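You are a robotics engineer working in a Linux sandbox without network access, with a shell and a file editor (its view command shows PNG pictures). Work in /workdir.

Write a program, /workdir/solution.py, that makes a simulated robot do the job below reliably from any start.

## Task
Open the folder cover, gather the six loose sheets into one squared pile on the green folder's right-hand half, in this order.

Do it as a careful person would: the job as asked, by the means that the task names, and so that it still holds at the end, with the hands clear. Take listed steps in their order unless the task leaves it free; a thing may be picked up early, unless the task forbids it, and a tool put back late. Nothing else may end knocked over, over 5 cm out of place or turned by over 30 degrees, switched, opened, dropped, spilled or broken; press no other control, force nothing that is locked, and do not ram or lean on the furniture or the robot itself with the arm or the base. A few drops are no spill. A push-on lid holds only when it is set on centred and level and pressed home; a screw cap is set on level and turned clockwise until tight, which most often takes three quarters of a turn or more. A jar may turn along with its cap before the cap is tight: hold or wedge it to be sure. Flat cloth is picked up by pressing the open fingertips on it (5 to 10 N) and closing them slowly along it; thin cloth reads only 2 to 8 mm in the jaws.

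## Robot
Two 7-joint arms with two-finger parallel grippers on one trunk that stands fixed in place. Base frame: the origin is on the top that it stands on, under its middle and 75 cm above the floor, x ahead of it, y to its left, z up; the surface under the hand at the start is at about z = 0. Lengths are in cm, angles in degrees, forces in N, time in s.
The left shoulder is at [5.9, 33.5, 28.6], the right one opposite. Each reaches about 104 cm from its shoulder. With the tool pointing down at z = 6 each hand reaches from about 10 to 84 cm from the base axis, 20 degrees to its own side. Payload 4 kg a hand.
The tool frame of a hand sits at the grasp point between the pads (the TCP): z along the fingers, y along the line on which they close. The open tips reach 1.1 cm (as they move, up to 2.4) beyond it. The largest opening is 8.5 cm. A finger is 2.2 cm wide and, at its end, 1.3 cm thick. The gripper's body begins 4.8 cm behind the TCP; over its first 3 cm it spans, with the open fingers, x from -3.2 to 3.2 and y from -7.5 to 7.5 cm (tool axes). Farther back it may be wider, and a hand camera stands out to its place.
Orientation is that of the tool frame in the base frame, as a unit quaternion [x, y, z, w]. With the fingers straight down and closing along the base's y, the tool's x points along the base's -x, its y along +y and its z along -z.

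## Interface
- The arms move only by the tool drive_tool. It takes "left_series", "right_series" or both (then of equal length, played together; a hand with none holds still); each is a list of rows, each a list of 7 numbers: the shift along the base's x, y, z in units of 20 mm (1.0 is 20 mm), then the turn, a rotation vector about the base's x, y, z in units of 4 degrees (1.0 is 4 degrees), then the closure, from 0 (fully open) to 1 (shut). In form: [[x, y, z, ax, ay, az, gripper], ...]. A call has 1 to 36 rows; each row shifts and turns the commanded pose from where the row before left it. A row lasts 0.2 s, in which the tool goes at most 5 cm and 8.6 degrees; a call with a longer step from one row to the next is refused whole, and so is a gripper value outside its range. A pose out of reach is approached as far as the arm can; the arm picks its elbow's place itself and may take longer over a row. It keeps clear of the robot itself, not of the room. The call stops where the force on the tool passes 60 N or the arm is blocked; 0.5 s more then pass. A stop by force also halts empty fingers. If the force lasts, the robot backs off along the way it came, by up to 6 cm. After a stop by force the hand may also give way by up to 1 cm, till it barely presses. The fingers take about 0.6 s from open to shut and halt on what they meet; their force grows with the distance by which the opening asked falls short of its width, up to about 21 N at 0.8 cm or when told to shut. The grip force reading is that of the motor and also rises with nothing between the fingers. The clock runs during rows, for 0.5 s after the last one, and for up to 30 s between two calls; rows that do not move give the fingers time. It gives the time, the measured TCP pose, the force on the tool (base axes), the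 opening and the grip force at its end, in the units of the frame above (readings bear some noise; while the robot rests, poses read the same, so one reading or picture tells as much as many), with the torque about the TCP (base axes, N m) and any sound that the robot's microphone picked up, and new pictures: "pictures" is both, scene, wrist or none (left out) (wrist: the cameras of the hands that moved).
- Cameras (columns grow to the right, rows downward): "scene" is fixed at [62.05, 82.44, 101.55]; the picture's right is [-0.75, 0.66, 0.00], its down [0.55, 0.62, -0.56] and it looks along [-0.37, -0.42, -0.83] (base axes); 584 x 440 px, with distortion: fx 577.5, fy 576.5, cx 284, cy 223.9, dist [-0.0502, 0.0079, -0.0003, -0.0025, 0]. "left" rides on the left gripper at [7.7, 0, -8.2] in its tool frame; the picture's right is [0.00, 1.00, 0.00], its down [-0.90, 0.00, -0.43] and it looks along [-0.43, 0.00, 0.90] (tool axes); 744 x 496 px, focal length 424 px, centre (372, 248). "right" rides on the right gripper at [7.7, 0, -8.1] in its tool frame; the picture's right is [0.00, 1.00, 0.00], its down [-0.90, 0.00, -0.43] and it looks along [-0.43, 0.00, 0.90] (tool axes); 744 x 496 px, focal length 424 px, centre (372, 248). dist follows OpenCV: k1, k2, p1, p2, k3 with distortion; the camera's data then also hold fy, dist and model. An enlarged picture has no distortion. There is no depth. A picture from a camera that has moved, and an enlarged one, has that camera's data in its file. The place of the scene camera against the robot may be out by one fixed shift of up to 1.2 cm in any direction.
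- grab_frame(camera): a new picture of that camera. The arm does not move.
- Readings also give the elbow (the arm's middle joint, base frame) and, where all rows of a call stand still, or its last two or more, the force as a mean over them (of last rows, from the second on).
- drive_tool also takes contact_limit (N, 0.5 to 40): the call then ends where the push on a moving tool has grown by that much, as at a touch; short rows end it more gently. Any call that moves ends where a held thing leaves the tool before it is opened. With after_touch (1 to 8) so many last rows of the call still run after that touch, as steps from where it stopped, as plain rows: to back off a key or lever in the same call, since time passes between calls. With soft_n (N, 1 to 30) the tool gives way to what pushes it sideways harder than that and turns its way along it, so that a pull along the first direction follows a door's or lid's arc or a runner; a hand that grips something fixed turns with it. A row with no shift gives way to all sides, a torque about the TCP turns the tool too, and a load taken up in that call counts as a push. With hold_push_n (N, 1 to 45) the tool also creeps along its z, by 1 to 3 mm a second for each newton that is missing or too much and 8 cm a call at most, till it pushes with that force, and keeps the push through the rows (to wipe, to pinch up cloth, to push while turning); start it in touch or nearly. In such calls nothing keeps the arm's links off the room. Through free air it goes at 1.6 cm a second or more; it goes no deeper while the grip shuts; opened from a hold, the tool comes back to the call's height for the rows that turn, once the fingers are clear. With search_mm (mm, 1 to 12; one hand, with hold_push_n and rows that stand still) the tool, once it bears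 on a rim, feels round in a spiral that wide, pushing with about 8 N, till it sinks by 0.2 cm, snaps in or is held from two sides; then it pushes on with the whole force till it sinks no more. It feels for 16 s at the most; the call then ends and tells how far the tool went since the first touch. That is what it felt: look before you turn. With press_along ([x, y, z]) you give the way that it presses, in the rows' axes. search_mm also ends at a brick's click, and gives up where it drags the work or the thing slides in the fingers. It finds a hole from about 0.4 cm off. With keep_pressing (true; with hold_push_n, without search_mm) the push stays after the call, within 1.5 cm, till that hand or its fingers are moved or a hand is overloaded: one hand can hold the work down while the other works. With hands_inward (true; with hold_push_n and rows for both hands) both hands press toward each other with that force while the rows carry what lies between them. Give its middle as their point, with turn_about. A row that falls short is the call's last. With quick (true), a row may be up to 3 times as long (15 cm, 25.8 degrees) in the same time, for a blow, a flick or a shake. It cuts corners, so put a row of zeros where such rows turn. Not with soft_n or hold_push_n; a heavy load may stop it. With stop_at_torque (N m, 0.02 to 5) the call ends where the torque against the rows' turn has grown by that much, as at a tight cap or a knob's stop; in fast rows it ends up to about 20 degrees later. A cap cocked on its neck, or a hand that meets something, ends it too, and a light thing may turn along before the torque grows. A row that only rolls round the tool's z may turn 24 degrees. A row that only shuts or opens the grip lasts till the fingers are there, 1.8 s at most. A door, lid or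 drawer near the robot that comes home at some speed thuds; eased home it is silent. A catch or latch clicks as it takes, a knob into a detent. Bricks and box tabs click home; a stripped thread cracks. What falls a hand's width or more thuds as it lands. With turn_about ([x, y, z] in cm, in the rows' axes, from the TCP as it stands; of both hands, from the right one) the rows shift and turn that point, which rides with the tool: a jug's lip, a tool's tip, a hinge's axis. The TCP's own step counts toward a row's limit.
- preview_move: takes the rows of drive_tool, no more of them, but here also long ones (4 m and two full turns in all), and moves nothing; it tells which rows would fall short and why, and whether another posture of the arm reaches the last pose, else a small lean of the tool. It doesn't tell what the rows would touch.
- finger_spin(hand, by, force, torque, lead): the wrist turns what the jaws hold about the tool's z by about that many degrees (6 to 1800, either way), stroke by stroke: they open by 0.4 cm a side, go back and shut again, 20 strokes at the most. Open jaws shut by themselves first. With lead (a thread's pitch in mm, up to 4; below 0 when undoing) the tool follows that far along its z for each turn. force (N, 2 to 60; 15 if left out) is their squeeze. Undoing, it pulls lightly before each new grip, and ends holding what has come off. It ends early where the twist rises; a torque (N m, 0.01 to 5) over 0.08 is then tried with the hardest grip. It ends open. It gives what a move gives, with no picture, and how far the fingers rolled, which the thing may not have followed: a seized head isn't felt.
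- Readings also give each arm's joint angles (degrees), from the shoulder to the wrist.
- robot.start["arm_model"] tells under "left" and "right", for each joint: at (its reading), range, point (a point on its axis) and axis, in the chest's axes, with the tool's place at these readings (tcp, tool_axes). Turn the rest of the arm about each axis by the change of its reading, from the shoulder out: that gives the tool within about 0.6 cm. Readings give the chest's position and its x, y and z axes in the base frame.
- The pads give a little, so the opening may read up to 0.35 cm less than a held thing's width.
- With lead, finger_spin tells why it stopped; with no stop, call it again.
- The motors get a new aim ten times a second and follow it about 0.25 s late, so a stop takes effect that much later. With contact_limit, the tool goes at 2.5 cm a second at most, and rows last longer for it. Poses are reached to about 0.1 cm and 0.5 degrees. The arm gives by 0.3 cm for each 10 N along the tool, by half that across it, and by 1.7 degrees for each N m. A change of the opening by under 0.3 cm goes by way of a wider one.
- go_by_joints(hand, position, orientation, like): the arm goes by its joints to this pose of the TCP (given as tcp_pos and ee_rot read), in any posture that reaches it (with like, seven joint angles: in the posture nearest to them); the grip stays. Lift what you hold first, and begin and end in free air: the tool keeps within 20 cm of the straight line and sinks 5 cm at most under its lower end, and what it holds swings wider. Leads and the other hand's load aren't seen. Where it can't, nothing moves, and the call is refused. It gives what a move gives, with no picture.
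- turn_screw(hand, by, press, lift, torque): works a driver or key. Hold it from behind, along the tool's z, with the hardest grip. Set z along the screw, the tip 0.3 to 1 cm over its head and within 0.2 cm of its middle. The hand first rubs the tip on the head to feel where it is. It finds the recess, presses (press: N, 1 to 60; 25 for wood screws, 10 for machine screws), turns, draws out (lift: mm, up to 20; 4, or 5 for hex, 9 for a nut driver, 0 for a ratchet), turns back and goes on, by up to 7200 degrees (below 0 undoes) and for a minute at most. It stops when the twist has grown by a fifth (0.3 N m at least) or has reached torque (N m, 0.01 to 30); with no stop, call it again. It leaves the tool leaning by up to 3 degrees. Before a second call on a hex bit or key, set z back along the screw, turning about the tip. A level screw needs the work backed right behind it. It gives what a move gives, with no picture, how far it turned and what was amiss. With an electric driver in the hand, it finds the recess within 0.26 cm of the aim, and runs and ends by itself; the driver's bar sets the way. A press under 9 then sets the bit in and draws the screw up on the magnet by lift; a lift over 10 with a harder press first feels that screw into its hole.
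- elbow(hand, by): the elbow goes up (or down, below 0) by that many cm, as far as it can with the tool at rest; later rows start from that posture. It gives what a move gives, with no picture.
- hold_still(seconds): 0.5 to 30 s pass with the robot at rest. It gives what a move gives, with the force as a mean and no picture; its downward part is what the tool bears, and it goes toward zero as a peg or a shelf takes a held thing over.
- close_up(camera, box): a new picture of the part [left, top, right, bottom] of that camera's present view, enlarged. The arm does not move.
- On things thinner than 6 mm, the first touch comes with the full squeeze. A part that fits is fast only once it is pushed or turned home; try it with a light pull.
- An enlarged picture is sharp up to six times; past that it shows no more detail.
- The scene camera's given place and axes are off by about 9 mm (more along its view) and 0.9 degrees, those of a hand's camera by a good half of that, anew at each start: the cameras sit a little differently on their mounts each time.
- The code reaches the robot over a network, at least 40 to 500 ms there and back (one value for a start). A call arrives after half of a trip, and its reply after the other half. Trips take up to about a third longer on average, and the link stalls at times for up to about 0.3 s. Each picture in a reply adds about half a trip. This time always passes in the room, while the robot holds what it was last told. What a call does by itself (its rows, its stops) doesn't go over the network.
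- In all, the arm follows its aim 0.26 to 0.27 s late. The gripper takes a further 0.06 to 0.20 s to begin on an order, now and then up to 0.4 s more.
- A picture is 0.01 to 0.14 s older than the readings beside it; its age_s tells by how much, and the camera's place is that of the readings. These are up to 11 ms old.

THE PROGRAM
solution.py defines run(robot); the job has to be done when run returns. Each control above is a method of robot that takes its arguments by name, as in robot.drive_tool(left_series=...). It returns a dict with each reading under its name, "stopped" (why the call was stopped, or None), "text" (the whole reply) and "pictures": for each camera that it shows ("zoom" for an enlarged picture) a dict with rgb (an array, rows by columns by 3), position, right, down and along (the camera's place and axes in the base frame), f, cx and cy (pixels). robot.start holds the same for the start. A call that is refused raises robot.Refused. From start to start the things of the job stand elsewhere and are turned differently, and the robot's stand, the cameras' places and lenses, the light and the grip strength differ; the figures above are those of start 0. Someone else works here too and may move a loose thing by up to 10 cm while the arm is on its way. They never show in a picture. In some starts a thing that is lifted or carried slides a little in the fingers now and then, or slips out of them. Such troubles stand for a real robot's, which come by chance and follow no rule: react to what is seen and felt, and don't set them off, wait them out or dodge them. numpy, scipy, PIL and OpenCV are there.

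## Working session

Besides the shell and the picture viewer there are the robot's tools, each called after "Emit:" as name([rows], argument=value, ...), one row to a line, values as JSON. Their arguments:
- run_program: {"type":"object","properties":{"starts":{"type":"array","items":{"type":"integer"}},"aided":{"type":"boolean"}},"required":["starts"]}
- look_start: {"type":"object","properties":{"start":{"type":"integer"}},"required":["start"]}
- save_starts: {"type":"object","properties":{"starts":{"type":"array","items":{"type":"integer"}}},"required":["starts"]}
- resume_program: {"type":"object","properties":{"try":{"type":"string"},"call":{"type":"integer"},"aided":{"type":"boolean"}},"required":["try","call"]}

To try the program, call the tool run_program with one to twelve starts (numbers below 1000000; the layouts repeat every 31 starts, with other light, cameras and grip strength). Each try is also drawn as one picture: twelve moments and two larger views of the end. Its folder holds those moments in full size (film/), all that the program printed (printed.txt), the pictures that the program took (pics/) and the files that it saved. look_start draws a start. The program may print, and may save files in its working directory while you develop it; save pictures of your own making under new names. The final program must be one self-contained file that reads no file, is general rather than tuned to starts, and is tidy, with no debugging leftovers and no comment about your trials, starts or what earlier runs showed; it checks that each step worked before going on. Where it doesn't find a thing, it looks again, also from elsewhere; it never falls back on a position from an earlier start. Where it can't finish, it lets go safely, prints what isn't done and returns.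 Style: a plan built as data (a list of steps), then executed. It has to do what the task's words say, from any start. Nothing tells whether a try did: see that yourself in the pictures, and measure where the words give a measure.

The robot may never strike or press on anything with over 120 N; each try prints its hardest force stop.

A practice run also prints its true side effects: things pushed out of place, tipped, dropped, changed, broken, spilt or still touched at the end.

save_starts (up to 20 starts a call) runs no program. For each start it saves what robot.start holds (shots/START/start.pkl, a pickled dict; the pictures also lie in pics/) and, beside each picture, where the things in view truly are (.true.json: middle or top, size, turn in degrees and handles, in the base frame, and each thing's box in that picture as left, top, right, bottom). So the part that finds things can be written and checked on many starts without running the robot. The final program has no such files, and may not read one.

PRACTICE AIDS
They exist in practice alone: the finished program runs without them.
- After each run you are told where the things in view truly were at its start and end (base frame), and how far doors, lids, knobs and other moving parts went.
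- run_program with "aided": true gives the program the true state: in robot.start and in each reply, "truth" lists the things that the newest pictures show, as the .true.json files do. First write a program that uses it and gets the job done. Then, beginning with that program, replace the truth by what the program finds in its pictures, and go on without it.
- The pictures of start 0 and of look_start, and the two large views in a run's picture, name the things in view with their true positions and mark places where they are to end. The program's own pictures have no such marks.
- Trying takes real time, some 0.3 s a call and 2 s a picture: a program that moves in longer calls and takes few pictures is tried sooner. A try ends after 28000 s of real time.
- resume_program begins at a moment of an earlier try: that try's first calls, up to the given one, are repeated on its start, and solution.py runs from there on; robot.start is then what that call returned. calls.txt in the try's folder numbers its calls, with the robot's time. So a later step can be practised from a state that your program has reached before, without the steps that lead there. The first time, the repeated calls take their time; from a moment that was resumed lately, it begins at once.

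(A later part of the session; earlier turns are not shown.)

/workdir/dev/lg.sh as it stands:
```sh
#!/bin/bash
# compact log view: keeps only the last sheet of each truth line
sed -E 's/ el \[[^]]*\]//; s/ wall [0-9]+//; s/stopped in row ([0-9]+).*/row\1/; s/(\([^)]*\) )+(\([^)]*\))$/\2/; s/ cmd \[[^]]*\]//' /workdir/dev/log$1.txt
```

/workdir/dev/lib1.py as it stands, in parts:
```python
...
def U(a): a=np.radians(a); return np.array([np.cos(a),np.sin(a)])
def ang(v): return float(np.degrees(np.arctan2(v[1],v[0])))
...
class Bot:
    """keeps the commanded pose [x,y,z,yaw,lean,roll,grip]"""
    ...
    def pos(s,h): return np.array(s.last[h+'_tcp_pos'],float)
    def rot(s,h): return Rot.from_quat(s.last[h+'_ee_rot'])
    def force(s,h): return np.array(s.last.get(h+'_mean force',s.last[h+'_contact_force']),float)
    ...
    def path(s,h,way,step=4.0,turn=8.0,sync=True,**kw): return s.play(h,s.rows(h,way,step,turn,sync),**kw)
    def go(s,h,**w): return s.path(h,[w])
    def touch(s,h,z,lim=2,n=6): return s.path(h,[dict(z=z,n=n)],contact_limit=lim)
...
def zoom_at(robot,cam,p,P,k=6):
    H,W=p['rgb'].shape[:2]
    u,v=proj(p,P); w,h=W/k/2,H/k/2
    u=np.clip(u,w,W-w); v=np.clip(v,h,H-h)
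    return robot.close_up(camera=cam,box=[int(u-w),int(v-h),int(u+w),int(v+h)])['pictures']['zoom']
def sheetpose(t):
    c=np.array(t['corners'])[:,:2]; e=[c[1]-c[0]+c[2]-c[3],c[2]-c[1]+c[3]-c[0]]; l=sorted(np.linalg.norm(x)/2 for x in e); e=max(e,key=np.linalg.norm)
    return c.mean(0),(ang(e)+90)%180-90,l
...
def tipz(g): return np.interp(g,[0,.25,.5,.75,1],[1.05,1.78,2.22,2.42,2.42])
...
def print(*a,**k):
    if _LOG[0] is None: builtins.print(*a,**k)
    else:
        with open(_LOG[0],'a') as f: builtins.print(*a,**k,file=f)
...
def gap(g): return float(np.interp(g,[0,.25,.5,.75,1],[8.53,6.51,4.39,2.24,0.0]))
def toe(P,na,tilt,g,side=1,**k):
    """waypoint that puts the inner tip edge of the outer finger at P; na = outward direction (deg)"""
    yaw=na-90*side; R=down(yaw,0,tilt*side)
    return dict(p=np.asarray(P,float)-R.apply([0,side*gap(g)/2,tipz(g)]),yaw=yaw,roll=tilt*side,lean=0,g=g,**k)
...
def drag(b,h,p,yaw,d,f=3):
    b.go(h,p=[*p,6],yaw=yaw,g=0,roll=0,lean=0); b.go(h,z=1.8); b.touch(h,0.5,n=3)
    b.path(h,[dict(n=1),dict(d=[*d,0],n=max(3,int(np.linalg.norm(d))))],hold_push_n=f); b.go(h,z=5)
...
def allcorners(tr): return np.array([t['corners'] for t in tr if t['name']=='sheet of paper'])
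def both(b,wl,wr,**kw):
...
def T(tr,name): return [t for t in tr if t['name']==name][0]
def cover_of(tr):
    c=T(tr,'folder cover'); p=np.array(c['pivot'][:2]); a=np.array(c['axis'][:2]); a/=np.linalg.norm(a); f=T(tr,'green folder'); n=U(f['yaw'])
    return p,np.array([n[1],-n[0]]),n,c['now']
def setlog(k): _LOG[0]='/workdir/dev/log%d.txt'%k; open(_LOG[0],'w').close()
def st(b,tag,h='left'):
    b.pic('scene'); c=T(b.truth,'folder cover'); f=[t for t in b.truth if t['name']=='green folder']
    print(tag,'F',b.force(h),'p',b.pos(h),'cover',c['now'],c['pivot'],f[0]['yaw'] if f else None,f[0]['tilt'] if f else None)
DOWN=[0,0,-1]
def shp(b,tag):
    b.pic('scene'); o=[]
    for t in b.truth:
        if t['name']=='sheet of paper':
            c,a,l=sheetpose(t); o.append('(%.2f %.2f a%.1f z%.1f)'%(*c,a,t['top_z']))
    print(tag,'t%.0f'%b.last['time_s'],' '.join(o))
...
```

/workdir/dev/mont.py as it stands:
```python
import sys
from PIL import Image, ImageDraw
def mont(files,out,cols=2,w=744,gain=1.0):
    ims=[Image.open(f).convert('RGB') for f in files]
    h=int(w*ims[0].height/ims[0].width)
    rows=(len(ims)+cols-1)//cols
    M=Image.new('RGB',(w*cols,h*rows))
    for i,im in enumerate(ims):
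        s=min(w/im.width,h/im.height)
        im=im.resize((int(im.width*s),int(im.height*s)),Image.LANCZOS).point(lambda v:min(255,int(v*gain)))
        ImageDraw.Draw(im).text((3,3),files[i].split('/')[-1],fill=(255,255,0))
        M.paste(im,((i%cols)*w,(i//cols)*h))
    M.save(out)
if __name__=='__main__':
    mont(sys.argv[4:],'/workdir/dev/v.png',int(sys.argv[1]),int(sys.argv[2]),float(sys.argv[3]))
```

```bash
cd /workdir; for k in 0 1; do echo == $k; dev/lg.sh $k | cut -c1-260 | head -70; done; cut -c1-250 dev/log2.txt dev/log3.txt; cat dev/log4.txt
```

```text
== 0
ear 7 l t 13.0 p [32.73, 52.07, 2.85] F [-0.09, 0.04, 2.18] open 0.0 gf 21.2 stop 
ear 2.8 l t 20.4 p [35.55, 49.16, 2.4] F [-0.62, -0.38, 2.29] open 0.0 gf 23.7 stop 
ear 1.3 l t 27.7 p [36.64, 47.86, 2.41] F [-0.49, -0.15, 2.79] open 0.0 gf 24.3 stop 
ear -0.2 l t 34.9 p [37.72, 46.98, 2.44] F [-0.75, -0.2, 2.77] open 0.0 gf 23.7 stop 
tilt 58 in F [ 1.2 -1.2  3.5] p [44.47 50.65  3.51] cover -0.3 [28.7, 75.6, 0.3] -90.0 0
   up F [-0.2 -0.2  0.9] p [43.3  51.87  5.35] cover -0.3 [28.3, 75.8, 0.3] -91.0 0
tilt 50 in F [ 1.1 -1.7  2.8] p [43.36 51.26  3.11] cover -0.3 [27.8, 76.4, 0.3] -90.0 0
   up F [ 0.3 -0.7 -0.1] p [42.26 52.56  5.06] cover -0.3 [27.4, 76.7, 0.3] -90.0 0
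== 1
tilt 54 in F [-0.7  4.8  1.8] p [29.99 59.9   3.22] cover -0.3 [23.6, 30.8, 0.3] 45.0 0
   up F [-0.5 -0.2 -0.4] p [29.96 58.38  5.06] cover -0.3 [23.6, 30.3, 0.3] 45.0 0
tilt 44 in F [-0.1  1.   3.2] p [30.03 58.1   3.25] cover -0.3 [23.6, 29.4, 0.3] 46.0 0
   up F [0.6 0.8 0.4] p [30.1  56.41  5.05] cover -0.3 [23.6, 29.0, 0.3] 46.0 0
tilt 34 in F [0.1 1.6 3.1] p [29.64 56.39  3.03] cover -0.3 [23.7, 28.3, 0.3] 46.0 0
   up F [-0.8 -0.7 -0.4] p [29.74 54.59  5.06] cover -0.3 [23.7, 27.5, 0.3] 45.0 0
SHORT right 0.8 0.2 [ 46.21 -30.46   6.51] [ 46. -31.   6. -97.   0.   0.   0.] []
dragged t14 (42.45 13.53 a8.4 z0.1) (45.95 -1.20 a11.2 z0.1) (46.85 -21.25 a-6.6 z0.1) (47.42 -12.25 a2.1 z0.1) (37.45 5.70 a1.2 z0.2) (37.10 -14.80 a2.3 z0.2)
squeezed t26 (40.75 -0.10 a0.0 z0.1) (44.00 -2.85 a17.5 z0.1) (45.60 -6.45 a-0.2 z0.2) (45.62 -1.20 a11.7 z0.2) (34.30 -0.07 a-0.3 z0.2) (35.65 -6.30 a14.0 z0.3)
centred t37 (38.10 3.95 a0.2 z0.1) (41.35 1.20 a17.6 z0.1) (43.02 -2.45 a0.2 z0.2) (42.98 2.88 a12.0 z0.2) (31.60 3.90 a0.0 z0.2) (33.00 -2.35 a14.4 z0.3)
jog 0 32 t50 (36.75 5.30 a1.0 z0.1) (38.75 2.45 a17.8 z0.1) (38.80 -1.55 a-0.6 z0.2) (37.85 3.93 a6.1 z0.2) (36.75 4.50 a1.2 z0.3) (37.88 -1.90 a14.3 z2.7)
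jog 90 23 t69 (36.40 1.65 a-0.2 z0.1) (38.25 0.50 a13.8 z1.8) (38.20 -0.47 a0.9 z1.8) (36.82 1.73 a3.2 z1.9) (35.95 1.62 a0.1 z2.3) (38.70 0.30 a9.7 z2.4)
jog 0 30.6 t87 (37.60 1.85 a-0.2 z0.1) (37.95 0.52 a12.9 z2.4) (38.12 -0.40 a-0.4 z3.0) (37.23 1.88 a2.4 z2.7) (37.35 1.38 a1.3 z2.9) (38.45 -0.08 a11.8 z3.4)
jog 90 21.8 t106 (37.08 1.15 a-1.0 z0.1) (37.48 0.65 a9.0 z1.5) (36.95 0.60 a-1.5 z1.6) (36.30 1.23 a0.5 z1.6) (36.50 0.80 a-1.0 z1.7) (37.78 0.72 a5.5 z2.0)
jog 90 21.2 t111 (37.25 0.92 a-1.5 z1.3) (37.50 0.78 a6.9 z2.0) (36.83 0.93 a-2.2 z2.4) (36.15 0.95 a-1.2 z2.4) (36.48 0.93 a-2.2 z2.4) (37.85 0.67 a3.4 z3.0)
jog 0 29.9 t129 (37.58 0.90 a-2.5 z0.8) (37.67 0.90 a6.3 z2.1) (37.48 0.97 a-2.4 z2.5) (37.33 1.15 a-0.8 z2.5) (37.45 1.20 a-2.2 z2.6) (37.88 0.75 a4.8 z2.7)
end t131 (37.23 0.95 a-2.1 z0.1) (37.45 0.90 a6.4 z0.2) (37.12 1.02 a-2.0 z0.3) (36.95 1.20 a-0.4 z0.3) (37.10 1.20 a-1.9 z0.3) (37.60 0.87 a4.9 z0.4)
dragged t13 (42.65 12.97 a8.4 z0.1) (46.15 -1.88 a11.0 z0.1) (46.80 -21.23 a-7.1 z0.1) (47.57 -12.88 a2.0 z0.1) (37.70 5.05 a1.0 z0.2) (37.25 -15.40 a1.9 z0.2)
squeezed t25 (41.10 -0.05 a0.2 z0.1) (44.30 -2.87 a15.1 z0.1) (45.50 -7.35 a-0.2 z0.2) (45.78 -2.15 a10.1 z0.2) (34.75 -0.10 a0.0 z0.3) (35.60 -7.25 a13.4 z0.3)
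centred t37 (38.60 4.80 a0.8 z0.1) (41.75 2.00 a15.6 z0.1) (43.00 -2.40 a0.4 z0.2) (43.25 2.77 a10.6 z0.2) (32.20 4.75 a0.6 z0.3) (33.07 -2.45 a13.8 z0.3)
jog 0 32 t51 (36.85 5.05 a0.2 z0.1) (38.20 2.38 a15.5 z0.1) (39.25 -2.10 a0.0 z0.2) (37.95 3.55 a7.9 z0.2) (36.85 4.70 a0.0 z0.3) (38.52 -2.85 a12.5 z1.2)
jog 90 23 t70 (36.75 1.00 a-0.4 z0.1) (38.10 -0.12 a13.2 z1.7) (38.80 -1.05 a2.1 z1.8) (37.88 0.58 a7.1 z1.9) (36.95 1.07 a0.5 z1.9) (40.02 -0.88 a3.4 z2.2)
jog 0 30.6 t89 (38.15 1.00 a-1.2 z0.1) (38.82 -0.30 a12.7 z3.5) (39.23 -1.25 a1.8 z3.8) (38.43 0.45 a7.2 z3.6) (37.65 1.02 a0.1 z3.7) (39.50 -1.32 a4.9 z3.9)
jog 90 21.8 t108 (37.20 0.10 a-0.8 z0.1) (38.18 -0.15 a10.0 z1.2) (38.30 -0.73 a1.3 z1.3) (37.50 0.40 a5.1 z1.3) (36.97 0.15 a-0.2 z1.5) (38.98 -0.60 a3.3 z1.6)
jog 90 21.2 t113 (37.20 -0.15 a-0.6 z0.1) (38.15 -0.20 a9.1 z1.6) (38.27 -0.60 a1.4 z2.2) (37.48 0.38 a4.4 z2.7) (36.97 0.05 a-0.6 z2.9) (38.77 -0.45 a4.1 z2.8)
jog 0 29.9 t132 (37.80 -0.10 a-0.8 z0.1) (38.35 -0.22 a9.5 z2.9) (38.42 -0.77 a1.3 z3.1) (37.90 0.18 a4.8 z3.0) (37.53 -0.07 a-0.3 z3.1) (38.92 -0.85 a5.6 z3.2)
end t133 (36.90 -0.10 a-0.8 z0.1) (37.80 -0.20 a9.1 z0.3) (37.82 -0.75 a1.4 z0.3) (37.30 0.20 a4.8 z0.4) (36.85 -0.05 a-0.2 z0.4) (38.25 -0.85 a5.4 z0.4)
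{'at': [51.72, 24.74, 2.9, 60.34, -1.22, 94.87, 130.78], 'range': [[-175.0, 175.0], [-126.0, 126.0], [-175.0, 175.0], [2.0, 145.0], [-175.0, 175.0], [-117.0, 117.0], [-175.0, 175.0]], 'point': [[6.0, -33.0, -12.83], [6.42, -33.33, 0.0], [12.38, -26.82, 19.11], [17.35, -19.49, 38.2], [30.44, -3.35, 39.99], [37.32, 4.65, 40.9], [37.32, 4.68, 24.16]], 'axis': [[0.0, 0.0, 1.0], [-0.785, 0.6195, 0.0], [-0.2593, -0.3285, -0.9082], [-0.7556, 0.6547, -0.0211], [-0.651, -0.7542, -0.0863], [-0.757, 0.6534, 0.0001], [-0.0008, -0.0011, 1.0]], 'slides': [False, False, False, False, False, False, False], 'tcp': [37.33, 4.7, 9.95], 'tool_axes': [[-1.0, 0.0004, -0.0008], [0.0004, 1.0, 0.0011], [0.0008, 0.0011, -1.0]]}
a [32.9   9.72 35.44] [58.2, 27.0, 1.0, 62.7, -0.5, 90.3, 122.6] [16.39, -17.1, 66.06] None
joints [32.93  9.95 34.96] [50.7, 28.0, -13.0, 62.4, 6.1, 90.1, 117.8] [18.86, -18.23, 65.72] None
row [33.15 10.   25.16] [49.5, 30.4, -13.7, 76.8, 7.2, 73.5, 116.5] [20.14, -17.44, 65.0] None
row [36.88  4.94  8.18] [42.5, 40.1, -13.0, 95.1, 11.6, 46.1, 119.4] [26.59, -15.19, 60.93] None
row [36.81  5.06  8.31] [42.6, 40.0, -13.0, 95.1, 11.6, 46.1, 119.3] [26.18, -15.34, 60.97] None
row [36.9  15.11  8.23] [50.9, 48.6, -11.8, 76.1, 10.6, 56.3, 115.2] [26.26, -9.31, 56.54] None
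row [36.83 -0.23  8.  ] [37.9, 36.5, -12.9, 103.5, 11.6, 41.1, 122.8] [26.08, -17.93, 62.26] None
row [21.96 12.14  8.25] [62.9, 38.9, -11.6, 97.6, 10.7, 44.6, 100.2] [18.53, -9.88, 61.26] None
row [37.22  4.86  8.04] [42.1, 40.5, -13.0, 95.0, 11.5, 45.8, 119.9] [26.67, -14.93, 60.49] None
row [36.76 28.9   9.86] [60.4, 65.3, -11.9, 35.4, 11.0, 79.8, 112.6] [25.35, 0.09, 46.26] stopped in row 7 (right hand): the arm was blocked (upper arm on something outside); the commanded pose is now the measured one
row [36.84  5.02  8.12] [41.6, 40.3, -14.4, 95.2, 12.9, 45.9, 118.2] [26.73, -15.25, 61.03] None
yaw [36.83  4.97  8.06] [57.1, 39.3, 9.9, 95.9, -8.9, 45.4, 46.8] [20.87, -10.88, 61.06] None
yaw [36.9   4.91  7.94] [72.5, 42.9, 35.1, 96.3, -30.2, 50.7, -25.1] [15.22, -5.83, 59.12] None
yaw [36.91  4.85  8.04] [83.9, 50.5, 57.2, 96.9, -48.0, 60.6, -100.7] [10.21, -0.59, 55.03] None
still [36.89  4.86  8.04] [83.8, 50.5, 57.1, 96.9, -48.0, 60.6, -100.6] [10.21, -0.59, 55.03] None
```

```bash
cd /workdir; ls runs/014_start25/pics/*zoom.png runs/014_start13/pics/*zoom.png; python3 dev/mont.py 3 500 1.6 runs/014_start25/pics/*zoom.png runs/014_start13/pics/*zoom.png; cat runs/014_start25/calls.txt | cut -c1-150 | head -30
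```

```text
runs/014_start13/pics/011_zoom.png
runs/014_start13/pics/023_zoom.png
runs/014_start13/pics/035_zoom.png
runs/014_start25/pics/036_zoom.png
runs/014_start25/pics/048_zoom.png
1 1.8 s drive_tool
2 5.9 s drive_tool
3 7.9 s drive_tool
4 8.9 s drive_tool
5 11.3 s drive_tool
6 13.0 s drive_tool
7 13.9 s drive_tool
8 15.3 s drive_tool
9 16.3 s drive_tool
10 18.9 s drive_tool
11 20.4 s drive_tool
12 21.4 s drive_tool
13 22.4 s drive_tool
14 23.4 s drive_tool
15 26.1 s drive_tool
16 27.7 s drive_tool
17 28.7 s drive_tool
18 29.7 s drive_tool
19 30.7 s drive_tool
20 33.3 s drive_tool
21 34.9 s drive_tool
22 35.8 s drive_tool
23 36.1 s grab_frame
24 38.6 s drive_tool
25 39.6 s drive_tool
26 40.7 s drive_tool
27 44.4 s drive_tool
28 44.6 s grab_frame
29 45.0 s grab_frame
30 45.4 s close_up
```

View /workdir/dev/v.png

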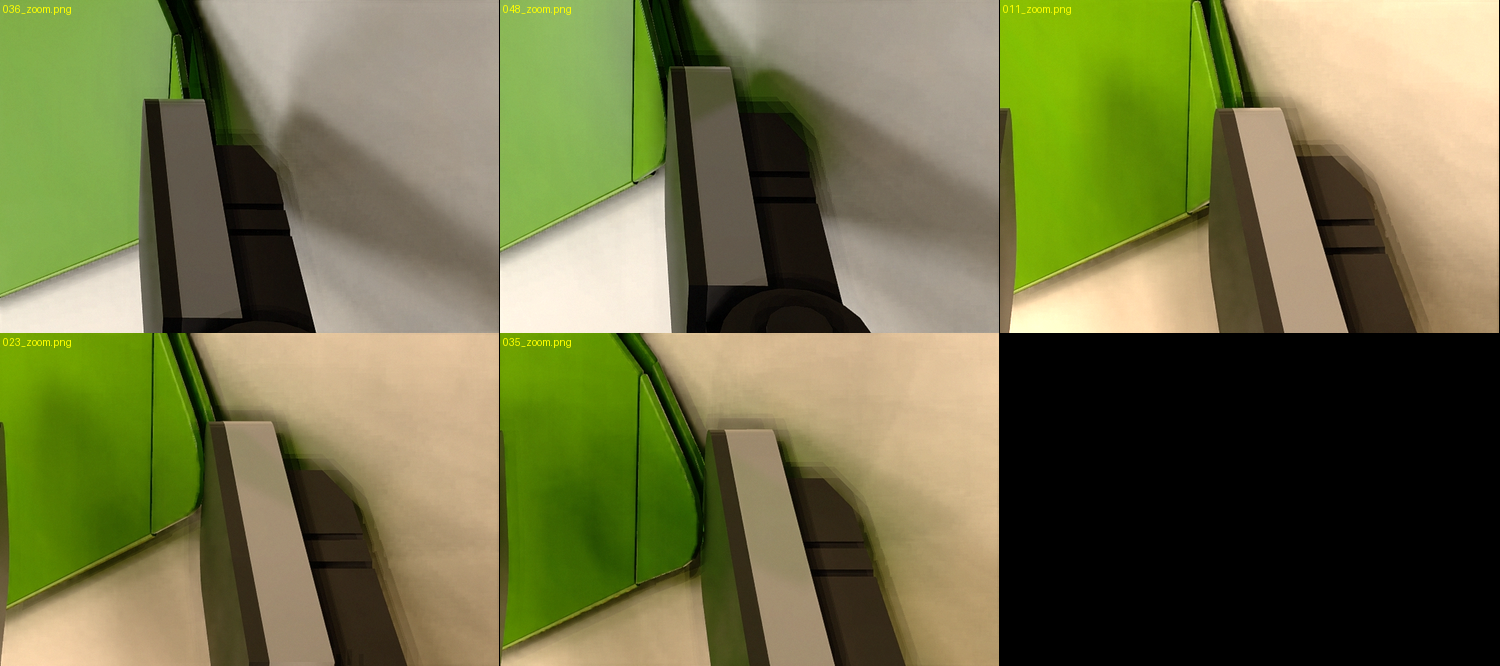

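View /workdir/runs/014_start25/film.png

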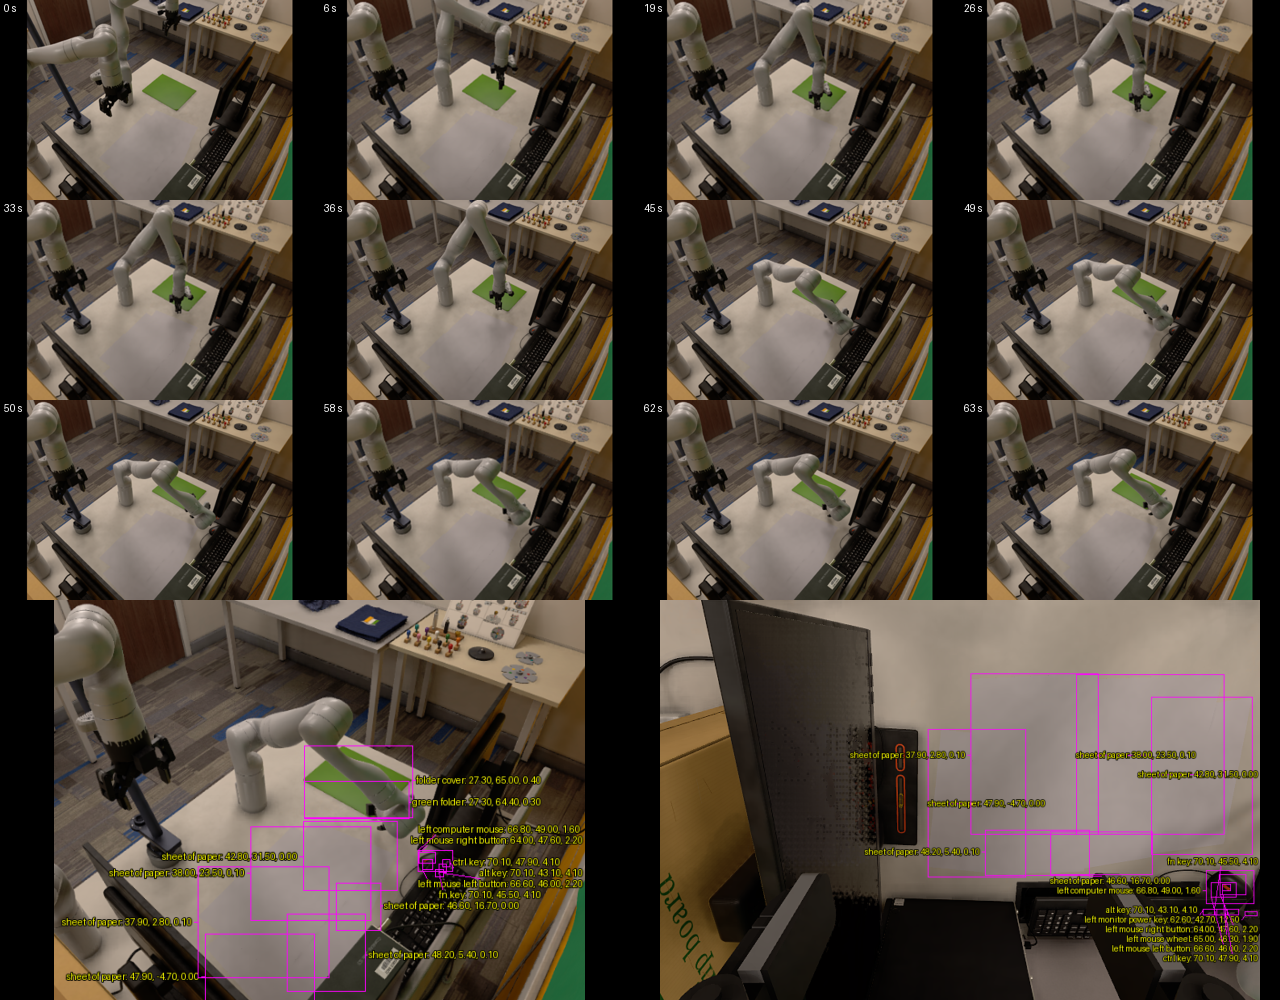

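```bash
cd /workdir; cat >> dev/lib1.py <<'E'
L,R='left','right'
def clamp(b,c,na,gap0):
    n=U(na)
    both(b,[dict(z=8),dict(p=[*(c+n*(gap0/2+1.1)),8],yaw=na+180,g=0),dict(z=1.8)],[dict(z=8),dict(p=[*(c-n*(gap0/2+1.1)),8],yaw=na,g=0),dict(z=1.8)])
    b.touch(L,0.5,n=3); b.touch(R,0.5,n=3)
def jog(b,na,gapto,amp,cyc,share=0.5):
    n=U(na); t=U(na+90); d=((b.pos(L)-b.pos(R))[:2]@n-2.2-gapto)/(4*cyc); sg=[1,-1,-1,1]*cyc
    both(b,[dict(d=[*(t*amp*s-n*d*share),0],n=2) for s in sg],[dict(d=[*(-t*amp*s+n*d*(1-share)),0],n=2) for s in sg],hold_push_n=3); shp(b,'jog %d %s'%(na,gapto))
def unclamp(b,na):
    n=U(na); both(b,[dict(d=[*n,0.3]),dict(z=8)],[dict(d=[*-n,0.3]),dict(z=8)])
def extent(b,na):
    b.pic('scene'); C=allcorners(b.truth)[...,:2].reshape(-1,2); n=U(na); t=U(na+90); u=C@n; v=C@t
    return n*(u.max()+u.min())/2+t*(v.max()+v.min())/2,np.ptp(u)
def pilepose(b):
    b.pic('scene'); P=[sheetpose(t) for t in b.truth if t['name']=='sheet of paper']
    return np.mean([p[0] for p in P],0),np.mean([p[1] for p in P])
def corners(b,c,a,sg,g,m0,plan):
    """left hand at corner (+sg,+), right hand opposite; m = margin per side"""
    u,v=U(a),U(a+90); out=(u*sg+v)/2**.5; t=np.array([-out[1],out[0]])
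    def at(m): return u*sg*(14.85+m)+v*(10.5+m)-out*(gap(g)/2-1.1)
    z=tipz(g)+0.7
    both(b,[dict(z=8),dict(p=[*(c+at(m0)),8],yaw=ang(out)+180,g=g),dict(z=z)],[dict(z=8),dict(p=[*(c-at(m0)),8],yaw=ang(out),g=g),dict(z=z)])
    b.touch(L,z-1.3,n=3); b.touch(R,z-1.3,n=3); m=m0
    for m1,amp,cyc in plan:
        wl,wr=[],[]
        for i,s in enumerate([1,0,-1,0]*cyc):
            q=at(m+(m1-m)*min(1,(i+1)/(4*cyc-2)))+t*amp*s
            wl.append(dict(p=c+q,n=2)); wr.append(dict(p=c-q,n=2))
        m=m1; both(b,wl,wr,hold_push_n=3); shp(b,'corner %d g%s m%s amp%s'%(sg,g,m1,amp))
    both(b,[dict(d=[*out,0.3]),dict(z=8)],[dict(d=[*-out,0.3]),dict(z=8)])
E
cat > solution.py <<'E'
exec(open('/workdir/dev/lib1.py').read())
def backstop(b,robot,trials):
    b.go(L,p=[35,55,25],yaw=0)
    for tilt,over in trials:
        b.pic('scene'); p,a,n,now=cover_of(b.truth); na=ang(n)
        b.go(R,p=[*(p-n*1.6),10],yaw=na+180); b.go(R,z=1.8); b.touch(R,0.5,n=3)
        b.path(R,[dict(n=4)],hold_push_n=5,keep_pressing=True)
        E=p+n*24.3; h=L; g=0.75
        b.path(h,[toe([*(E+n*1.0),5],na,tilt,g)]); b.path(h,[toe([*(E+n*1.0),0.6+0.8*np.sin(np.radians(tilt))],na,tilt,g)]); b.touch(h,b.c[h][2]-1.2,lim=1.5,n=4)
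        b.path(h,[dict(n=4),dict(d=[*(-n*(1.4+over)),0],n=12),dict(n=2)],hold_push_n=2,press_along=DOWN); st(b,'tilt %d in'%tilt); print('FR',b.force(R))
        pic=b.pic(h); zoom_at(b.r,h,pic,[*(E-n*0.5+a*1.5),0.3],4)
        b.path(h,[dict(d=[*(-n*0.1),1.0],n=6),dict(n=2)]); st(b,'   up')
        if T(b.truth,'folder cover')['now']>1:
            P=b.pos(h)+b.rot(h).apply([0,gap(g)/2,tipz(g)])
            b.path(h,[toe(P+[*(-n*0.3),0.5],na,35,g,n=6),toe(P+[*(-n*2),1.0],na,45,g,n=6)]); st(b,'   under'); b.pic(h)
            b.go(R,d=[*(-n*1),5]); b.go(R,p=[30,-5,30])
            b.go(h,d=[*(-n*2),6]); st(b,'   higher'); b.go(h,d=[*(n*6),0]); st(b,'   away'); robot.hold_still(seconds=2); st(b,'later'); return
        b.go(h,d=[*(n*2),4]); b.go(R,d=[*(-n*1),5])
def squeeze(b,robot,amp):
    b.go(L,p=[35,35,30],yaw=-90)
    b.go(R,p=[42,-20,25],yaw=-90); drag(b,R,[46,-31],-97,[-1,3.5]); shp(b,'dragged')
    C=allcorners(b.truth); yl=C[...,1].max()+1.8
    both(b,[dict(p=[41,yl,5],yaw=-90)],[dict(p=[42,-34.6,5],yaw=-90)])
    b.go(L,z=1.7); b.touch(L,0.5,n=3); b.go(R,z=1.7); b.touch(R,0.5,n=3)
    d=(yl+34.6-2.2-26)/2
    both(b,[dict(n=1),dict(d=[0,-d,0],n=20)],[dict(n=1),dict(d=[0,d,0],n=20)],hold_push_n=3); shp(b,'squeezed'); unclamp(b,90)
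    b.go(R,p=[20,-15,8]); c,w=extent(b,0); drag(b,L,c,-90,np.array([39,0])-c,f=4); shp(b,'centred'); b.go(L,p=[55,5,8])
    c,w=extent(b,0); clamp(b,c,0,w+1.5); jog(b,0,33.5,0.7,3); unclamp(b,0)
    c,a=pilepose(b); corners(b,c,a,1,0,5,[(1.5,amp,3),(0.7,amp,3),(0.2,amp*0.6,3)])
    c,a=pilepose(b); corners(b,c,a,1,0.5,2,[(0.3,amp*0.6,3),(0.0,amp*0.4,3)])
    shp(b,'end'); b.go(L,z=25); b.pic(L)
def run(robot):
    b=Bot(robot); x=T(b.truth,'green folder')['centre'][0]
    k={31.5:0,31.1:1,32.6:2,28.5:3}[x]; setlog(k)
    if k==0: backstop(b,robot,[(8,0.4),(12,0.6),(4,0.6)])
    if k==1: backstop(b,robot,[(14,0.4),(0,0.5),(18,0.5)])
    if k==2: squeeze(b,robot,0.7)
    if k==3: squeeze(b,robot,0.0)
E
```

```text
(no output)
```

Emit:
run_program(starts=[9,28,27,10], aided=true)

```text
start 9: the program ran to its end; ended at 37 s after 26 calls; force stops 0; side effects: none; picture: runs/015_start9/film.png
truly, at the start (base frame, cm): folder cover middle [31.5, 40.2, 0.4], turned to -0.3 degrees (shut 0.0, open 180.0); sheet of paper middle [42.8, 11.5, 0.0]; sheet of paper middle [46.6, -3.3, 0.0]; sheet of paper middle [47.9, -24.7, 0.0]; sheet of paper middle [48.2, -14.6, 0.1]; sheet of paper middle [38.0, 3.5, 0.1]; sheet of paper middle [37.9, -17.2, 0.1]; green folder middle [31.5, 40.8, 0.3], turned 90.0 degrees; left monitor power key middle [62.6, 22.7, 12.5], slid to -0.0 (shut 0.0, open 0.2); left monitor brighter key middle [62.4, 25.3, 12.5], slid to -0.0 (shut 0.0, open 0.2); left monitor screen middle [63.5, 45.4, 25.3], turned to 0.0 degrees (shut 0.0, open 12.0); left monitor dimmer key middle [62.3, 27.5, 12.5], slid to -0.0 (shut 0.0, open 0.2)
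truly, at the end (base frame, cm): folder cover middle [31.6, 39.3, 0.4], turned to -0.3 degrees (shut 0.0, open 180.0); sheet of paper middle [42.8, 11.5, 0.0]; sheet of paper middle [46.6, -3.3, 0.0]; sheet of paper middle [47.9, -24.7, 0.0]; sheet of paper middle [48.2, -14.6, 0.1]; sheet of paper middle [38.0, 3.5, 0.1]; sheet of paper middle [37.9, -17.2, 0.1]; green folder middle [31.6, 39.9, 0.3], turned 90.0 degrees; left monitor screen middle [63.5, 45.4, 25.3], turned to 0.0 degrees (shut 0.0, open 12.0); left monitor middle [67.3, 46.0, 17.3], turned -87.0 degrees; left monitor dimmer key middle [62.3, 27.5, 12.5], slid to -0.0 (shut 0.0, open 0.2); right monitor dimmer key middle [24.7, -41.9, 11.8], slid to -0.0 (shut 0.0, open 0.2); right monitor brighter key middle [22.5, -41.8, 11.7], slid to -0.0 (shut 0.0, open 0.2); right monitor screen middle [42.0, -44.8, 25.2], turned to 1.6 degrees (shut 0.0, open 12.0); right monitor power key middle [19.9, -41.7, 11.6], slid to -0.0 (shut 0.0, open 0.2); left monitor brighter key middle [62.4, 25.3, 12.5], slid to -0.0 (shut 0.0, open 0.2)
truly, parts that move: folder cover turns from 0 (shut) to 180 (open) degrees: -0.3 at the start, -0.3 to -0.3 on the way, -0.3 at the end; left monitor power key slides from 0 (shut) to 2 (open) mm: -0 at the start, -0 to -0 on the way, -0 at the end; left monitor brighter key slides from 0 (shut) to 2 (open) mm: -0 at the start, -0 to -0 on the way, -0 at the end; left monitor screen turns from 0 (shut) to 12 (open) degrees: 0 at the start, 0 to 0 on the way, 0 at the end; left monitor dimmer key slides from 0 (shut) to 2 (open) mm: -0 at the start, -0 to -0 on the way, -0 at the end; left mouse right button slides from 0 (shut) to 1 (open) mm: -0 at the start, -0 to -0 on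 the way, -0 at the end; left mouse wheel turns from 0 (shut) to 360 (open) degrees: 0 at the start, 0 to 0 on the way, 0 at the end; left mouse left button slides from 0 (shut) to 1 (open) mm: -0 at the start, -0 to -0 on the way, -0 at the end

start 28: the program ran to its end; ended at 31 s after 26 calls; force stops 0; side effects: none; picture: runs/015_start28/film.png
truly, at the start (base frame, cm): folder cover middle [31.1, 37.6, 0.4], turned to -0.3 degrees (shut 0.0, open 180.0); sheet of paper middle [37.8, 11.5, 0.0]; sheet of paper middle [41.6, -3.3, 0.0]; sheet of paper middle [42.9, -24.7, 0.0]; sheet of paper middle [43.2, -14.6, 0.1]; sheet of paper middle [33.0, 3.5, 0.1]; sheet of paper middle [32.9, -17.2, 0.1]; green folder middle [31.1, 38.2, 0.3], turned 96.0 degrees; left monitor screen middle [58.5, 45.4, 25.3], turned to 0.0 degrees (shut 0.0, open 12.0); left monitor tilt joint middle [61.5, 45.6, 26.2], turned to 1.7 degrees (shut -5.0, open 22.0); left monitor height slide middle [64.2, 46.1, 26.3], slid to 4.82 (shut 0.0, open 10.0); left monitor power key middle [57.6, 22.7, 12.5], slid to -0.0 (shut 0.0, open 0.2); left monitor brighter key middle [57.4, 25.3, 12.5], slid to -0.0 (shut 0.0, open 0.2); left monitor dimmer key middle [57.3, 27.5, 12.5], slid to -0.0 (shut 0.0, open 0.2); left monitor middle [62.3, 46.0, 17.3], turned -87.0 degrees; sym key middle [65.1, 6.6, 4.1], slid to -0.0 (shut 0.0, open 0.3)
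truly, at the end (base frame, cm): folder cover middle [31.2, 35.4, 0.4], turned to -0.3 degrees (shut 0.0, open 180.0); sheet of paper middle [37.8, 11.5, 0.0]; sheet of paper middle [41.6, -3.3, 0.0]; sheet of paper middle [42.9, -24.7, 0.0]; sheet of paper middle [43.2, -14.6, 0.1]; sheet of paper middle [33.0, 3.5, 0.1]; sheet of paper middle [32.9, -17.2, 0.1]; green folder middle [31.1, 36.0, 0.3], turned 96.0 degrees; left monitor power key middle [57.6, 22.7, 12.5], slid to -0.0 (shut 0.0, open 0.2); left mouse right button middle [59.0, 27.6, 2.2], slid to -0.0 (shut 0.0, open 0.1); left mouse wheel middle [60.0, 26.3, 1.9], turned to 0.0 degrees (shut 0.0, open 360.0); left mouse left button middle [61.6, 26.0, 2.2], slid to -0.0 (shut 0.0, open 0.1); left computer mouse middle [61.8, 29.0, 1.6], turned -123.0 degrees; left monitor screen middle [58.5, 45.4, 25.3], turned to 0.0 degrees (shut 0.0, open 12.0); alt key middle [65.1, 23.1, 4.1], slid to -0.0 (shut 0.0, open 0.3); space key middle [65.1, 16.1, 4.1], slid to -0.0 (shut 0.0, open 0.3)
truly, parts that move: folder cover turns from 0 (shut) to 180 (open) degrees: -0.3 at the start, -0.3 to -0.3 on the way, -0.3 at the end; left monitor screen turns from 0 (shut) to 12 (open) degrees: 0 at the start, 0 to 0 on the way, 0 at the end; left monitor tilt joint turns from -5 (shut) to 22 (open) degrees: 1.7 at the start, 1.7 to 1.7 on the way, 1.7 at the end; left monitor height slide slides from 0 (shut) to 100 (open) mm: 48.2 at the start, 48.2 to 48.2 on the way, 48.2 at the end; left monitor power key slides from 0 (shut) to 2 (open) mm: -0 at the start, -0 to -0 on the way, -0 at the end; left monitor brighter key slides from 0 (shut) to 2 (open) mm: -0 at the start, -0 to -0 on the way, -0 at the end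; left monitor dimmer key slides from 0 (shut) to 2 (open) mm: -0 at the start, -0 to -0 on the way, -0 at the end; sym key slides from 0 (shut) to 3 (open) mm: -0 at the start, -0 to -0 on the way, -0 at the end

start 27: the program ran to its end; ended at 91 s after 55 calls; force stops 0; side effects: none; picture: runs/015_start27/film.png
truly, at the start (base frame, cm): folder cover middle [32.6, 42.4, 0.4], turned to -0.3 degrees (shut 0.0, open 180.0); sheet of paper middle [42.8, 11.5, 0.0]; sheet of paper middle [46.6, -3.3, 0.0]; sheet of paper middle [47.9, -24.7, 0.0]; sheet of paper middle [48.2, -14.6, 0.1]; sheet of paper middle [38.0, 3.5, 0.1]; sheet of paper middle [37.9, -17.2, 0.1]; green folder middle [32.6, 41.8, 0.3], turned -82.0 degrees; left monitor screen middle [63.5, 45.4, 25.3], turned to 0.0 degrees (shut 0.0, open 12.0); left monitor tilt joint middle [66.5, 45.6, 26.2], turned to 1.7 degrees (shut -5.0, open 22.0); left monitor height slide middle [69.2, 46.1, 26.3], slid to 4.82 (shut 0.0, open 10.0)
truly, at the end (base frame, cm): folder cover middle [32.6, 42.4, 0.4], turned to -0.3 degrees (shut 0.0, open 180.0); sheet of paper middle [38.6, 4.1, 0.0]; sheet of paper middle [40.1, 1.7, 0.1]; sheet of paper middle [40.8, -1.1, 0.1]; sheet of paper middle [39.8, 2.5, 0.1]; sheet of paper middle [39.3, 3.4, 0.2]; sheet of paper middle [39.5, 1.4, 0.3]; green folder middle [32.6, 41.8, 0.3], turned -82.0 degrees; right alt key middle [70.1, 9.0, 4.1], slid to -0.0 (shut 0.0, open 0.3); space key middle [70.1, 16.1, 4.1], slid to -0.0 (shut 0.0, open 0.3); sym key middle [70.1, 6.6, 4.1], slid to -0.0 (shut 0.0, open 0.3); menu key middle [70.1, 4.2, 4.1], slid to -0.0 (shut 0.0, open 0.3); dot key middle [71.9, 8.7, 3.6],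 slid to -0.0 (shut 0.0, open 0.3); right ctrl key middle [70.1, 1.9, 4.1], slid to -0.0 (shut 0.0, open 0.3); slash key middle [71.9, 6.8, 3.6], slid to -0.0 (shut 0.0, open 0.3); alt key middle [70.1, 23.1, 4.1], slid to -0.0 (shut 0.0, open 0.3)
truly, parts that move: folder cover turns from 0 (shut) to 180 (open) degrees: -0.3 at the start, -0.3 to -0.3 on the way, -0.3 at the end; left monitor screen turns from 0 (shut) to 12 (open) degrees: 0 at the start, 0 to 0 on the way, 0 at the end; left monitor tilt joint turns from -5 (shut) to 22 (open) degrees: 1.7 at the start, 1.7 to 1.7 on the way, 1.7 at the end; left monitor height slide slides from 0 (shut) to 100 (open) mm: 48.2 at the start, 48.2 to 48.2 on the way, 48.2 at the end; left monitor dimmer key slides from 0 (shut) to 2 (open) mm: -0 at the start, -0 to -0 on the way, -0 at the end; left monitor brighter key slides from 0 (shut) to 2 (open) mm: -0 at the start, -0 to -0 on the way, -0 at the end; left mouse right button slides from 0 (shut) to 1 (open) mm: -0 at the start, -0 to -0 on the way, -0 at the end; left mouse wheel turns from 0 (shut) to 360 (open) degrees: 0 at the start, 0 to 0 on the way, 0 at the end

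start 10: the program ran to its end; ended at 111 s after 56 calls; force stops 0; side effects: none; picture: runs/015_start10/film.png
truly, at the start (base frame, cm): folder cover middle [29.1, 40.8, 0.4], turned to -0.3 degrees (shut 0.0, open 180.0); sheet of paper middle [42.8, 11.5, 0.0]; sheet of paper middle [46.6, -3.3, 0.0]; sheet of paper middle [47.9, -24.7, 0.0]; sheet of paper middle [48.2, -14.6, 0.1]; sheet of paper middle [38.0, 3.5, 0.1]; sheet of paper middle [37.9, -17.2, 0.1]; green folder middle [28.5, 40.8, 0.3], turned 178.0 degrees; left monitor screen middle [63.5, 45.4, 25.3], turned to 0.0 degrees (shut 0.0, open 12.0); left monitor brighter key middle [62.4, 25.3, 12.5], slid to -0.0 (shut 0.0, open 0.2); left monitor dimmer key middle [62.3, 27.5, 12.5], slid to -0.0 (shut 0.0, open 0.2)
truly, at the end (base frame, cm): folder cover middle [28.1, 27.7, 0.4], turned to -0.3 degrees (shut 0.0, open 180.0); sheet of paper middle [38.1, -0.4, 0.0]; sheet of paper middle [39.8, -0.5, 0.1]; sheet of paper middle [39.1, -3.3, 0.1]; sheet of paper middle [39.2, -0.6, 0.1]; sheet of paper middle [37.1, -0.5, 0.2]; sheet of paper middle [39.7, -2.0, 0.2]; green folder middle [27.5, 27.7, 0.3], turned 175.0 degrees; left monitor dimmer key middle [62.3, 27.5, 12.5], slid to -0.0 (shut 0.0, open 0.2); right alt key middle [70.1, 9.0, 4.1], slid to -0.0 (shut 0.0, open 0.3); sym key middle [70.1, 6.6, 4.1], slid to -0.0 (shut 0.0, open 0.3); space key middle [70.1, 16.1, 4.1], slid to -0.0 (shut 0.0, open 0.3); menu key middle [70.1, 4.2, 4.1], slid to -0.0 (shut 0.0, open 0.3); right ctrl key middle [70.1, 1.9, 4.1], slid to -0.0 (shut 0.0, open 0.3); dot key middle [71.9, 8.7, 3.6], slid to -0.0 (shut 0.0, open 0.3); slash key middle [71.9,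 6.8, 3.6], slid to -0.0 (shut 0.0, open 0.3)
truly, parts that move: folder cover turns from 0 (shut) to 180 (open) degrees: -0.3 at the start, -0.3 to -0.3 on the way, -0.3 at the end; left monitor screen turns from 0 (shut) to 12 (open) degrees: 0 at the start, 0 to 0 on the way, 0 at the end; left monitor brighter key slides from 0 (shut) to 2 (open) mm: -0 at the start, -0 to -0 on the way, -0 at the end; left monitor dimmer key slides from 0 (shut) to 2 (open) mm: -0 at the start, -0 to -0 on the way, -0 at the end; left mouse right button slides from 0 (shut) to 1 (open) mm: -0 at the start, -0 to -0 on the way, -0 at the end; left mouse wheel turns from 0 (shut) to 360 (open) degrees: 0 at the start, 0 to 0 on the way, 0 at the end; left mouse left button slides from 0 (shut) to 1 (open) mm: -0 at the start, -0 to -0 on the way, -0 at the end; right monitor screen turns from 0 (shut) to 12 (open) degrees: 1.6 at the start, 1.6 to 1.6 on the way, 1.6 at the end
```

```bash
cd /workdir; for k in 0 1; do echo == $k; dev/lg.sh $k | cut -c1-260 | head -70; done; cut -c1-250 dev/log2.txt dev/log3.txt
```

```text
== 0
tilt 8 in F [-0.45  6.27  1.27] p [31.71 51.74  2.64] cover -0.3 [31.6, 28.1, 0.3] 90.0 0
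FR [-1.24 -3.02  5.38]
   up F [0.16 6.24 0.03] p [31.78 51.66  3.48] cover 1.6 [31.6, 28.0, 0.3] 90.0 0
   under F [-0.6  1.6 -0.3] p [31.65 51.    4.41] cover 8.3 [31.7, 28.0, 0.3] 90.0 0
   higher F [ 0.2  0.1 -0.2] p [31.62 49.   10.19] cover 22.5 [31.6, 27.6, 0.3] 90.0 0
   away F [ 0.4  0.7 -0.1] p [31.64 54.94 10.31] cover -0.3 [31.6, 27.6, 0.3] 90.0 0
later F [ 0.4  0.7 -0.1] p [31.64 54.94 10.31] cover -0.3 [31.6, 27.6, 0.3] 90.0 0
== 1
tilt 14 in F [-1.32  5.6   1.08] p [29.79 49.15  2.89] cover -0.3 [32.4, 25.5, 0.3] 96.0 0
FR [-0.96 -2.71  5.47]
   up F [-1.03  6.6  -0.02] p [29.88 49.19  3.74] cover 2.0 [32.4, 25.4, 0.3] 96.0 0
SHORT left 0.9 1.3 [30.1  49.49  4.57] [29.9 48.6  4.6  6.   0.  45.   0.8] ['right_still pressing with: 5']
   under F [ 0.2 16.9  0.7] p [30.1  49.49  4.57] cover 4.0 [32.8, 24.6, 0.3] 96.0 0
   higher F [-0.2  0.4 -0.3] p [29.89 46.66 10.58] cover 20.3 [32.3, 23.7, 0.3] 96.0 0
   away F [0.2 0.2 0.2] p [29.45 52.45 10.44] cover -0.3 [32.3, 23.8, 0.3] 96.0 0
later F [0.2 0.2 0.2] p [29.45 52.45 10.44] cover -0.3 [32.3, 23.8, 0.3] 96.0 0
dragged t13 (42.65 12.82 a8.8 z0.1) (46.27 -2.00 a11.3 z0.1) (47.05 -21.27 a-7.1 z0.1) (47.70 -12.80 a1.9 z0.1) (37.75 4.90 a1.2 z0.2) (37.40 -15.30 a1.9 z0.2)
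squeezed t24 (40.95 -1.40 a0.0 z0.1) (44.08 -3.12 a16.5 z0.1) (45.65 -5.80 a0.0 z0.2) (45.72 -1.73 a11.2 z0.2) (34.45 -1.40 a-0.4 z0.3) (35.65 -5.70 a13.2 z0.3)
centred t34 (39.15 2.45 a-0.6 z0.1) (42.27 0.70 a16.0 z0.1) (43.85 -2.00 a-0.4 z0.2) (43.95 2.05 a10.7 z0.2) (32.70 2.55 a-1.0 z0.3) (33.82 -1.80 a12.7 z0.3)
jog 0 33.5 t48 (37.30 3.80 a-1.9 z0.1) (38.90 1.68 a11.7 z0.1) (40.15 -1.20 a-4.4 z0.1) (39.70 3.25 a5.8 z0.2) (37.00 3.05 a1.0 z0.3) (38.85 -1.40 a13.2 z0.3)
corner 1 g0 m1.5 amp0.7 t60 (38.20 4.08 a-5.1 z0.1) (39.70 1.85 a8.7 z0.1) (40.50 -1.30 a-7.7 z0.1) (39.92 2.85 a3.3 z0.2) (38.00 3.20 a-1.9 z0.3) (40.20 0.32 a4.3 z0.4)
corner 1 g0 m0.7 amp0.7 t65 (38.50 4.07 a-7.3 z0.9) (39.60 1.65 a7.0 z0.4) (40.30 -1.40 a-9.9 z0.7) (39.18 2.55 a2.5 z0.7) (38.50 3.40 a-2.7 z1.5) (39.18 0.52 a1.8 z1.9)
corner 1 g0 m0.2 amp0.42 t71 (38.35 4.15 a-10.8 z1.9) (39.12 1.65 a3.9 z1.8) (40.00 -1.13 a-13.4 z1.5) (38.87 2.45 a0.2 z1.9) (38.62 3.40 a-5.5 z3.0) (38.88 0.75 a-0.8 z3.6)
corner 1 g0.5 m0.3 amp0.42 t82 (38.05 3.85 a-15.0 z0.9) (39.67 1.42 a-0.9 z2.9) (39.73 -1.60 a-18.3 z2.9) (38.83 2.12 a-4.4 z2.8) (38.85 3.10 a-9.3 z2.7) (38.77 1.10 a-6.4 z4.0)
corner 1 g0.5 m0.0 amp0.27999999999999997 t88 (37.78 3.73 a-14.4 z0.9) (39.85 1.38 a-1.1 z3.2) (39.92 -1.62 a-18.5 z3.5) (38.95 2.05 a-4.7 z3.4) (38.72 2.95 a-9.2 z3.4) (38.83 1.12 a-6.6 z4.1)
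end t89 (38.75 4.12 a-12.2 z0.8) (40.12 1.78 a1.3 z0.5) (40.85 -1.10 a-16.1 z0.6) (39.83 2.50 a-2.3 z0.6) (39.28 3.38 a-6.7 z0.7) (39.55 1.40 a-3.7 z0.9)
dragged t14 (42.60 12.82 a8.8 z0.1) (46.22 -2.00 a11.3 z0.1) (46.92 -21.20 a-7.4 z0.1) (47.62 -12.80 a1.9 z0.1) (37.70 4.90 a1.2 z0.2) (37.30 -15.30 a1.9 z0.2)
squeezed t26 (43.92 -1.62 a17.2 z0.1) (46.17 -2.83 a15.9 z0.1) (45.55 -5.90 a0.0 z0.2) (46.15 -1.50 a9.1 z0.2) (35.40 -1.97 a-4.9 z0.3) (35.65 -5.90 a12.3 z0.3)
centred t38 (41.95 1.45 a16.8 z0.1) (44.15 0.20 a15.6 z0.1) (43.55 -2.80 a-0.4 z0.2) (44.15 1.55 a8.7 z0.2) (33.45 1.10 a-5.2 z0.3) (33.57 -2.70 a12.2 z0.3)
jog 0 33.5 t53 (38.62 0.65 a12.8 z0.1) (39.70 -0.17 a15.3 z1.5) (39.20 -3.25 a-1.0 z1.6) (40.03 0.98 a8.0 z2.2) (37.35 0.88 a-3.4 z1.1) (38.85 -3.20 a10.5 z2.0)
corner 1 g0 m1.5 amp0.0 t76 (38.05 -0.12 a13.0 z0.7) (39.67 -0.62 a14.3 z0.9) (39.00 -3.62 a-1.4 z0.3) (39.90 0.60 a7.3 z0.9) (37.80 0.93 a-5.3 z1.3) (40.05 -2.05 a7.7 z1.0)
corner 1 g0 m0.7 amp0.0 t82 (37.40 -0.70 a12.8 z0.9) (39.50 -0.80 a12.9 z2.5) (38.88 -3.73 a-2.6 z2.6) (39.60 0.32 a6.0 z2.7) (37.80 0.90 a-7.9 z3.0) (40.07 -2.15 a6.3 z2.9)
corner 1 g0 m0.2 amp0.0 t88 (37.38 -0.92 a11.1 z3.5) (39.45 -1.07 a11.3 z4.6) (38.78 -3.95 a-4.8 z4.6) (39.45 0.00 a4.4 z4.7) (37.70 0.65 a-9.9 z4.8) (40.00 -2.40 a4.8 z4.9)
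corner 1 g0.5 m0.3 amp0.0 t100 (38.30 0.30 a11.7 z3.2) (39.88 -0.05 a11.1 z3.9) (39.75 -2.25 a-2.9 z3.4) (39.40 0.15 a4.6 z3.9) (37.78 0.65 a-5.9 z4.1) (40.40 -1.50 a3.2 z5.4)
corner 1 g0.5 m0.0 amp0.0 t106 (38.30 0.33 a10.9 z3.6) (39.93 -0.05 a10.4 z4.3) (39.85 -2.18 a-3.4 z3.9) (39.52 -0.10 a3.4 z4.3) (37.75 0.62 a-6.0 z4.5) (40.35 -1.55 a2.2 z5.7)
end t108 (38.02 -0.37 a11.8 z0.4) (39.75 -0.58 a12.0 z0.7) (39.12 -3.28 a-4.0 z0.2) (39.18 -0.55 a5.4 z0.5) (37.10 -0.45 a-6.2 z0.3) (39.72 -2.00 a3.7 z0.3)
```

```bash
cd /workdir; tail -3 runs/014_start27/calls.txt; cat > solution.py <<'E'
exec(open('/workdir/dev/lib1.py').read())
def run(robot):
    b=Bot(robot); setlog(0)
    c,a=pilepose(b); shp(b,'start'); clamp(b,c,90,25)
    def to(e,gp,n=6):
        both(b,[dict(p=c+[e,gp/2+1.1],n=n)],[dict(p=c-[e,gp/2+1.1],n=n)],hold_push_n=3); shp(b,'e%s gap%s'%(e,gp))
    to(0,21.3); to(1.5,21.3); to(3,21.3); pic=b.pic(L); to(1.5,21.3); to(0,21.3); to(-1.5,21.3); to(-1.5,24,3); to(0,21.0); to(2,21.0); to(2,24,3); to(0,24,3); to(0,21.0); to(2,21.0); to(2,24,3)
E
```

```text
67 131.1 s grab_frame
68 132.8 s drive_tool
69 132.9 s grab_frame
```

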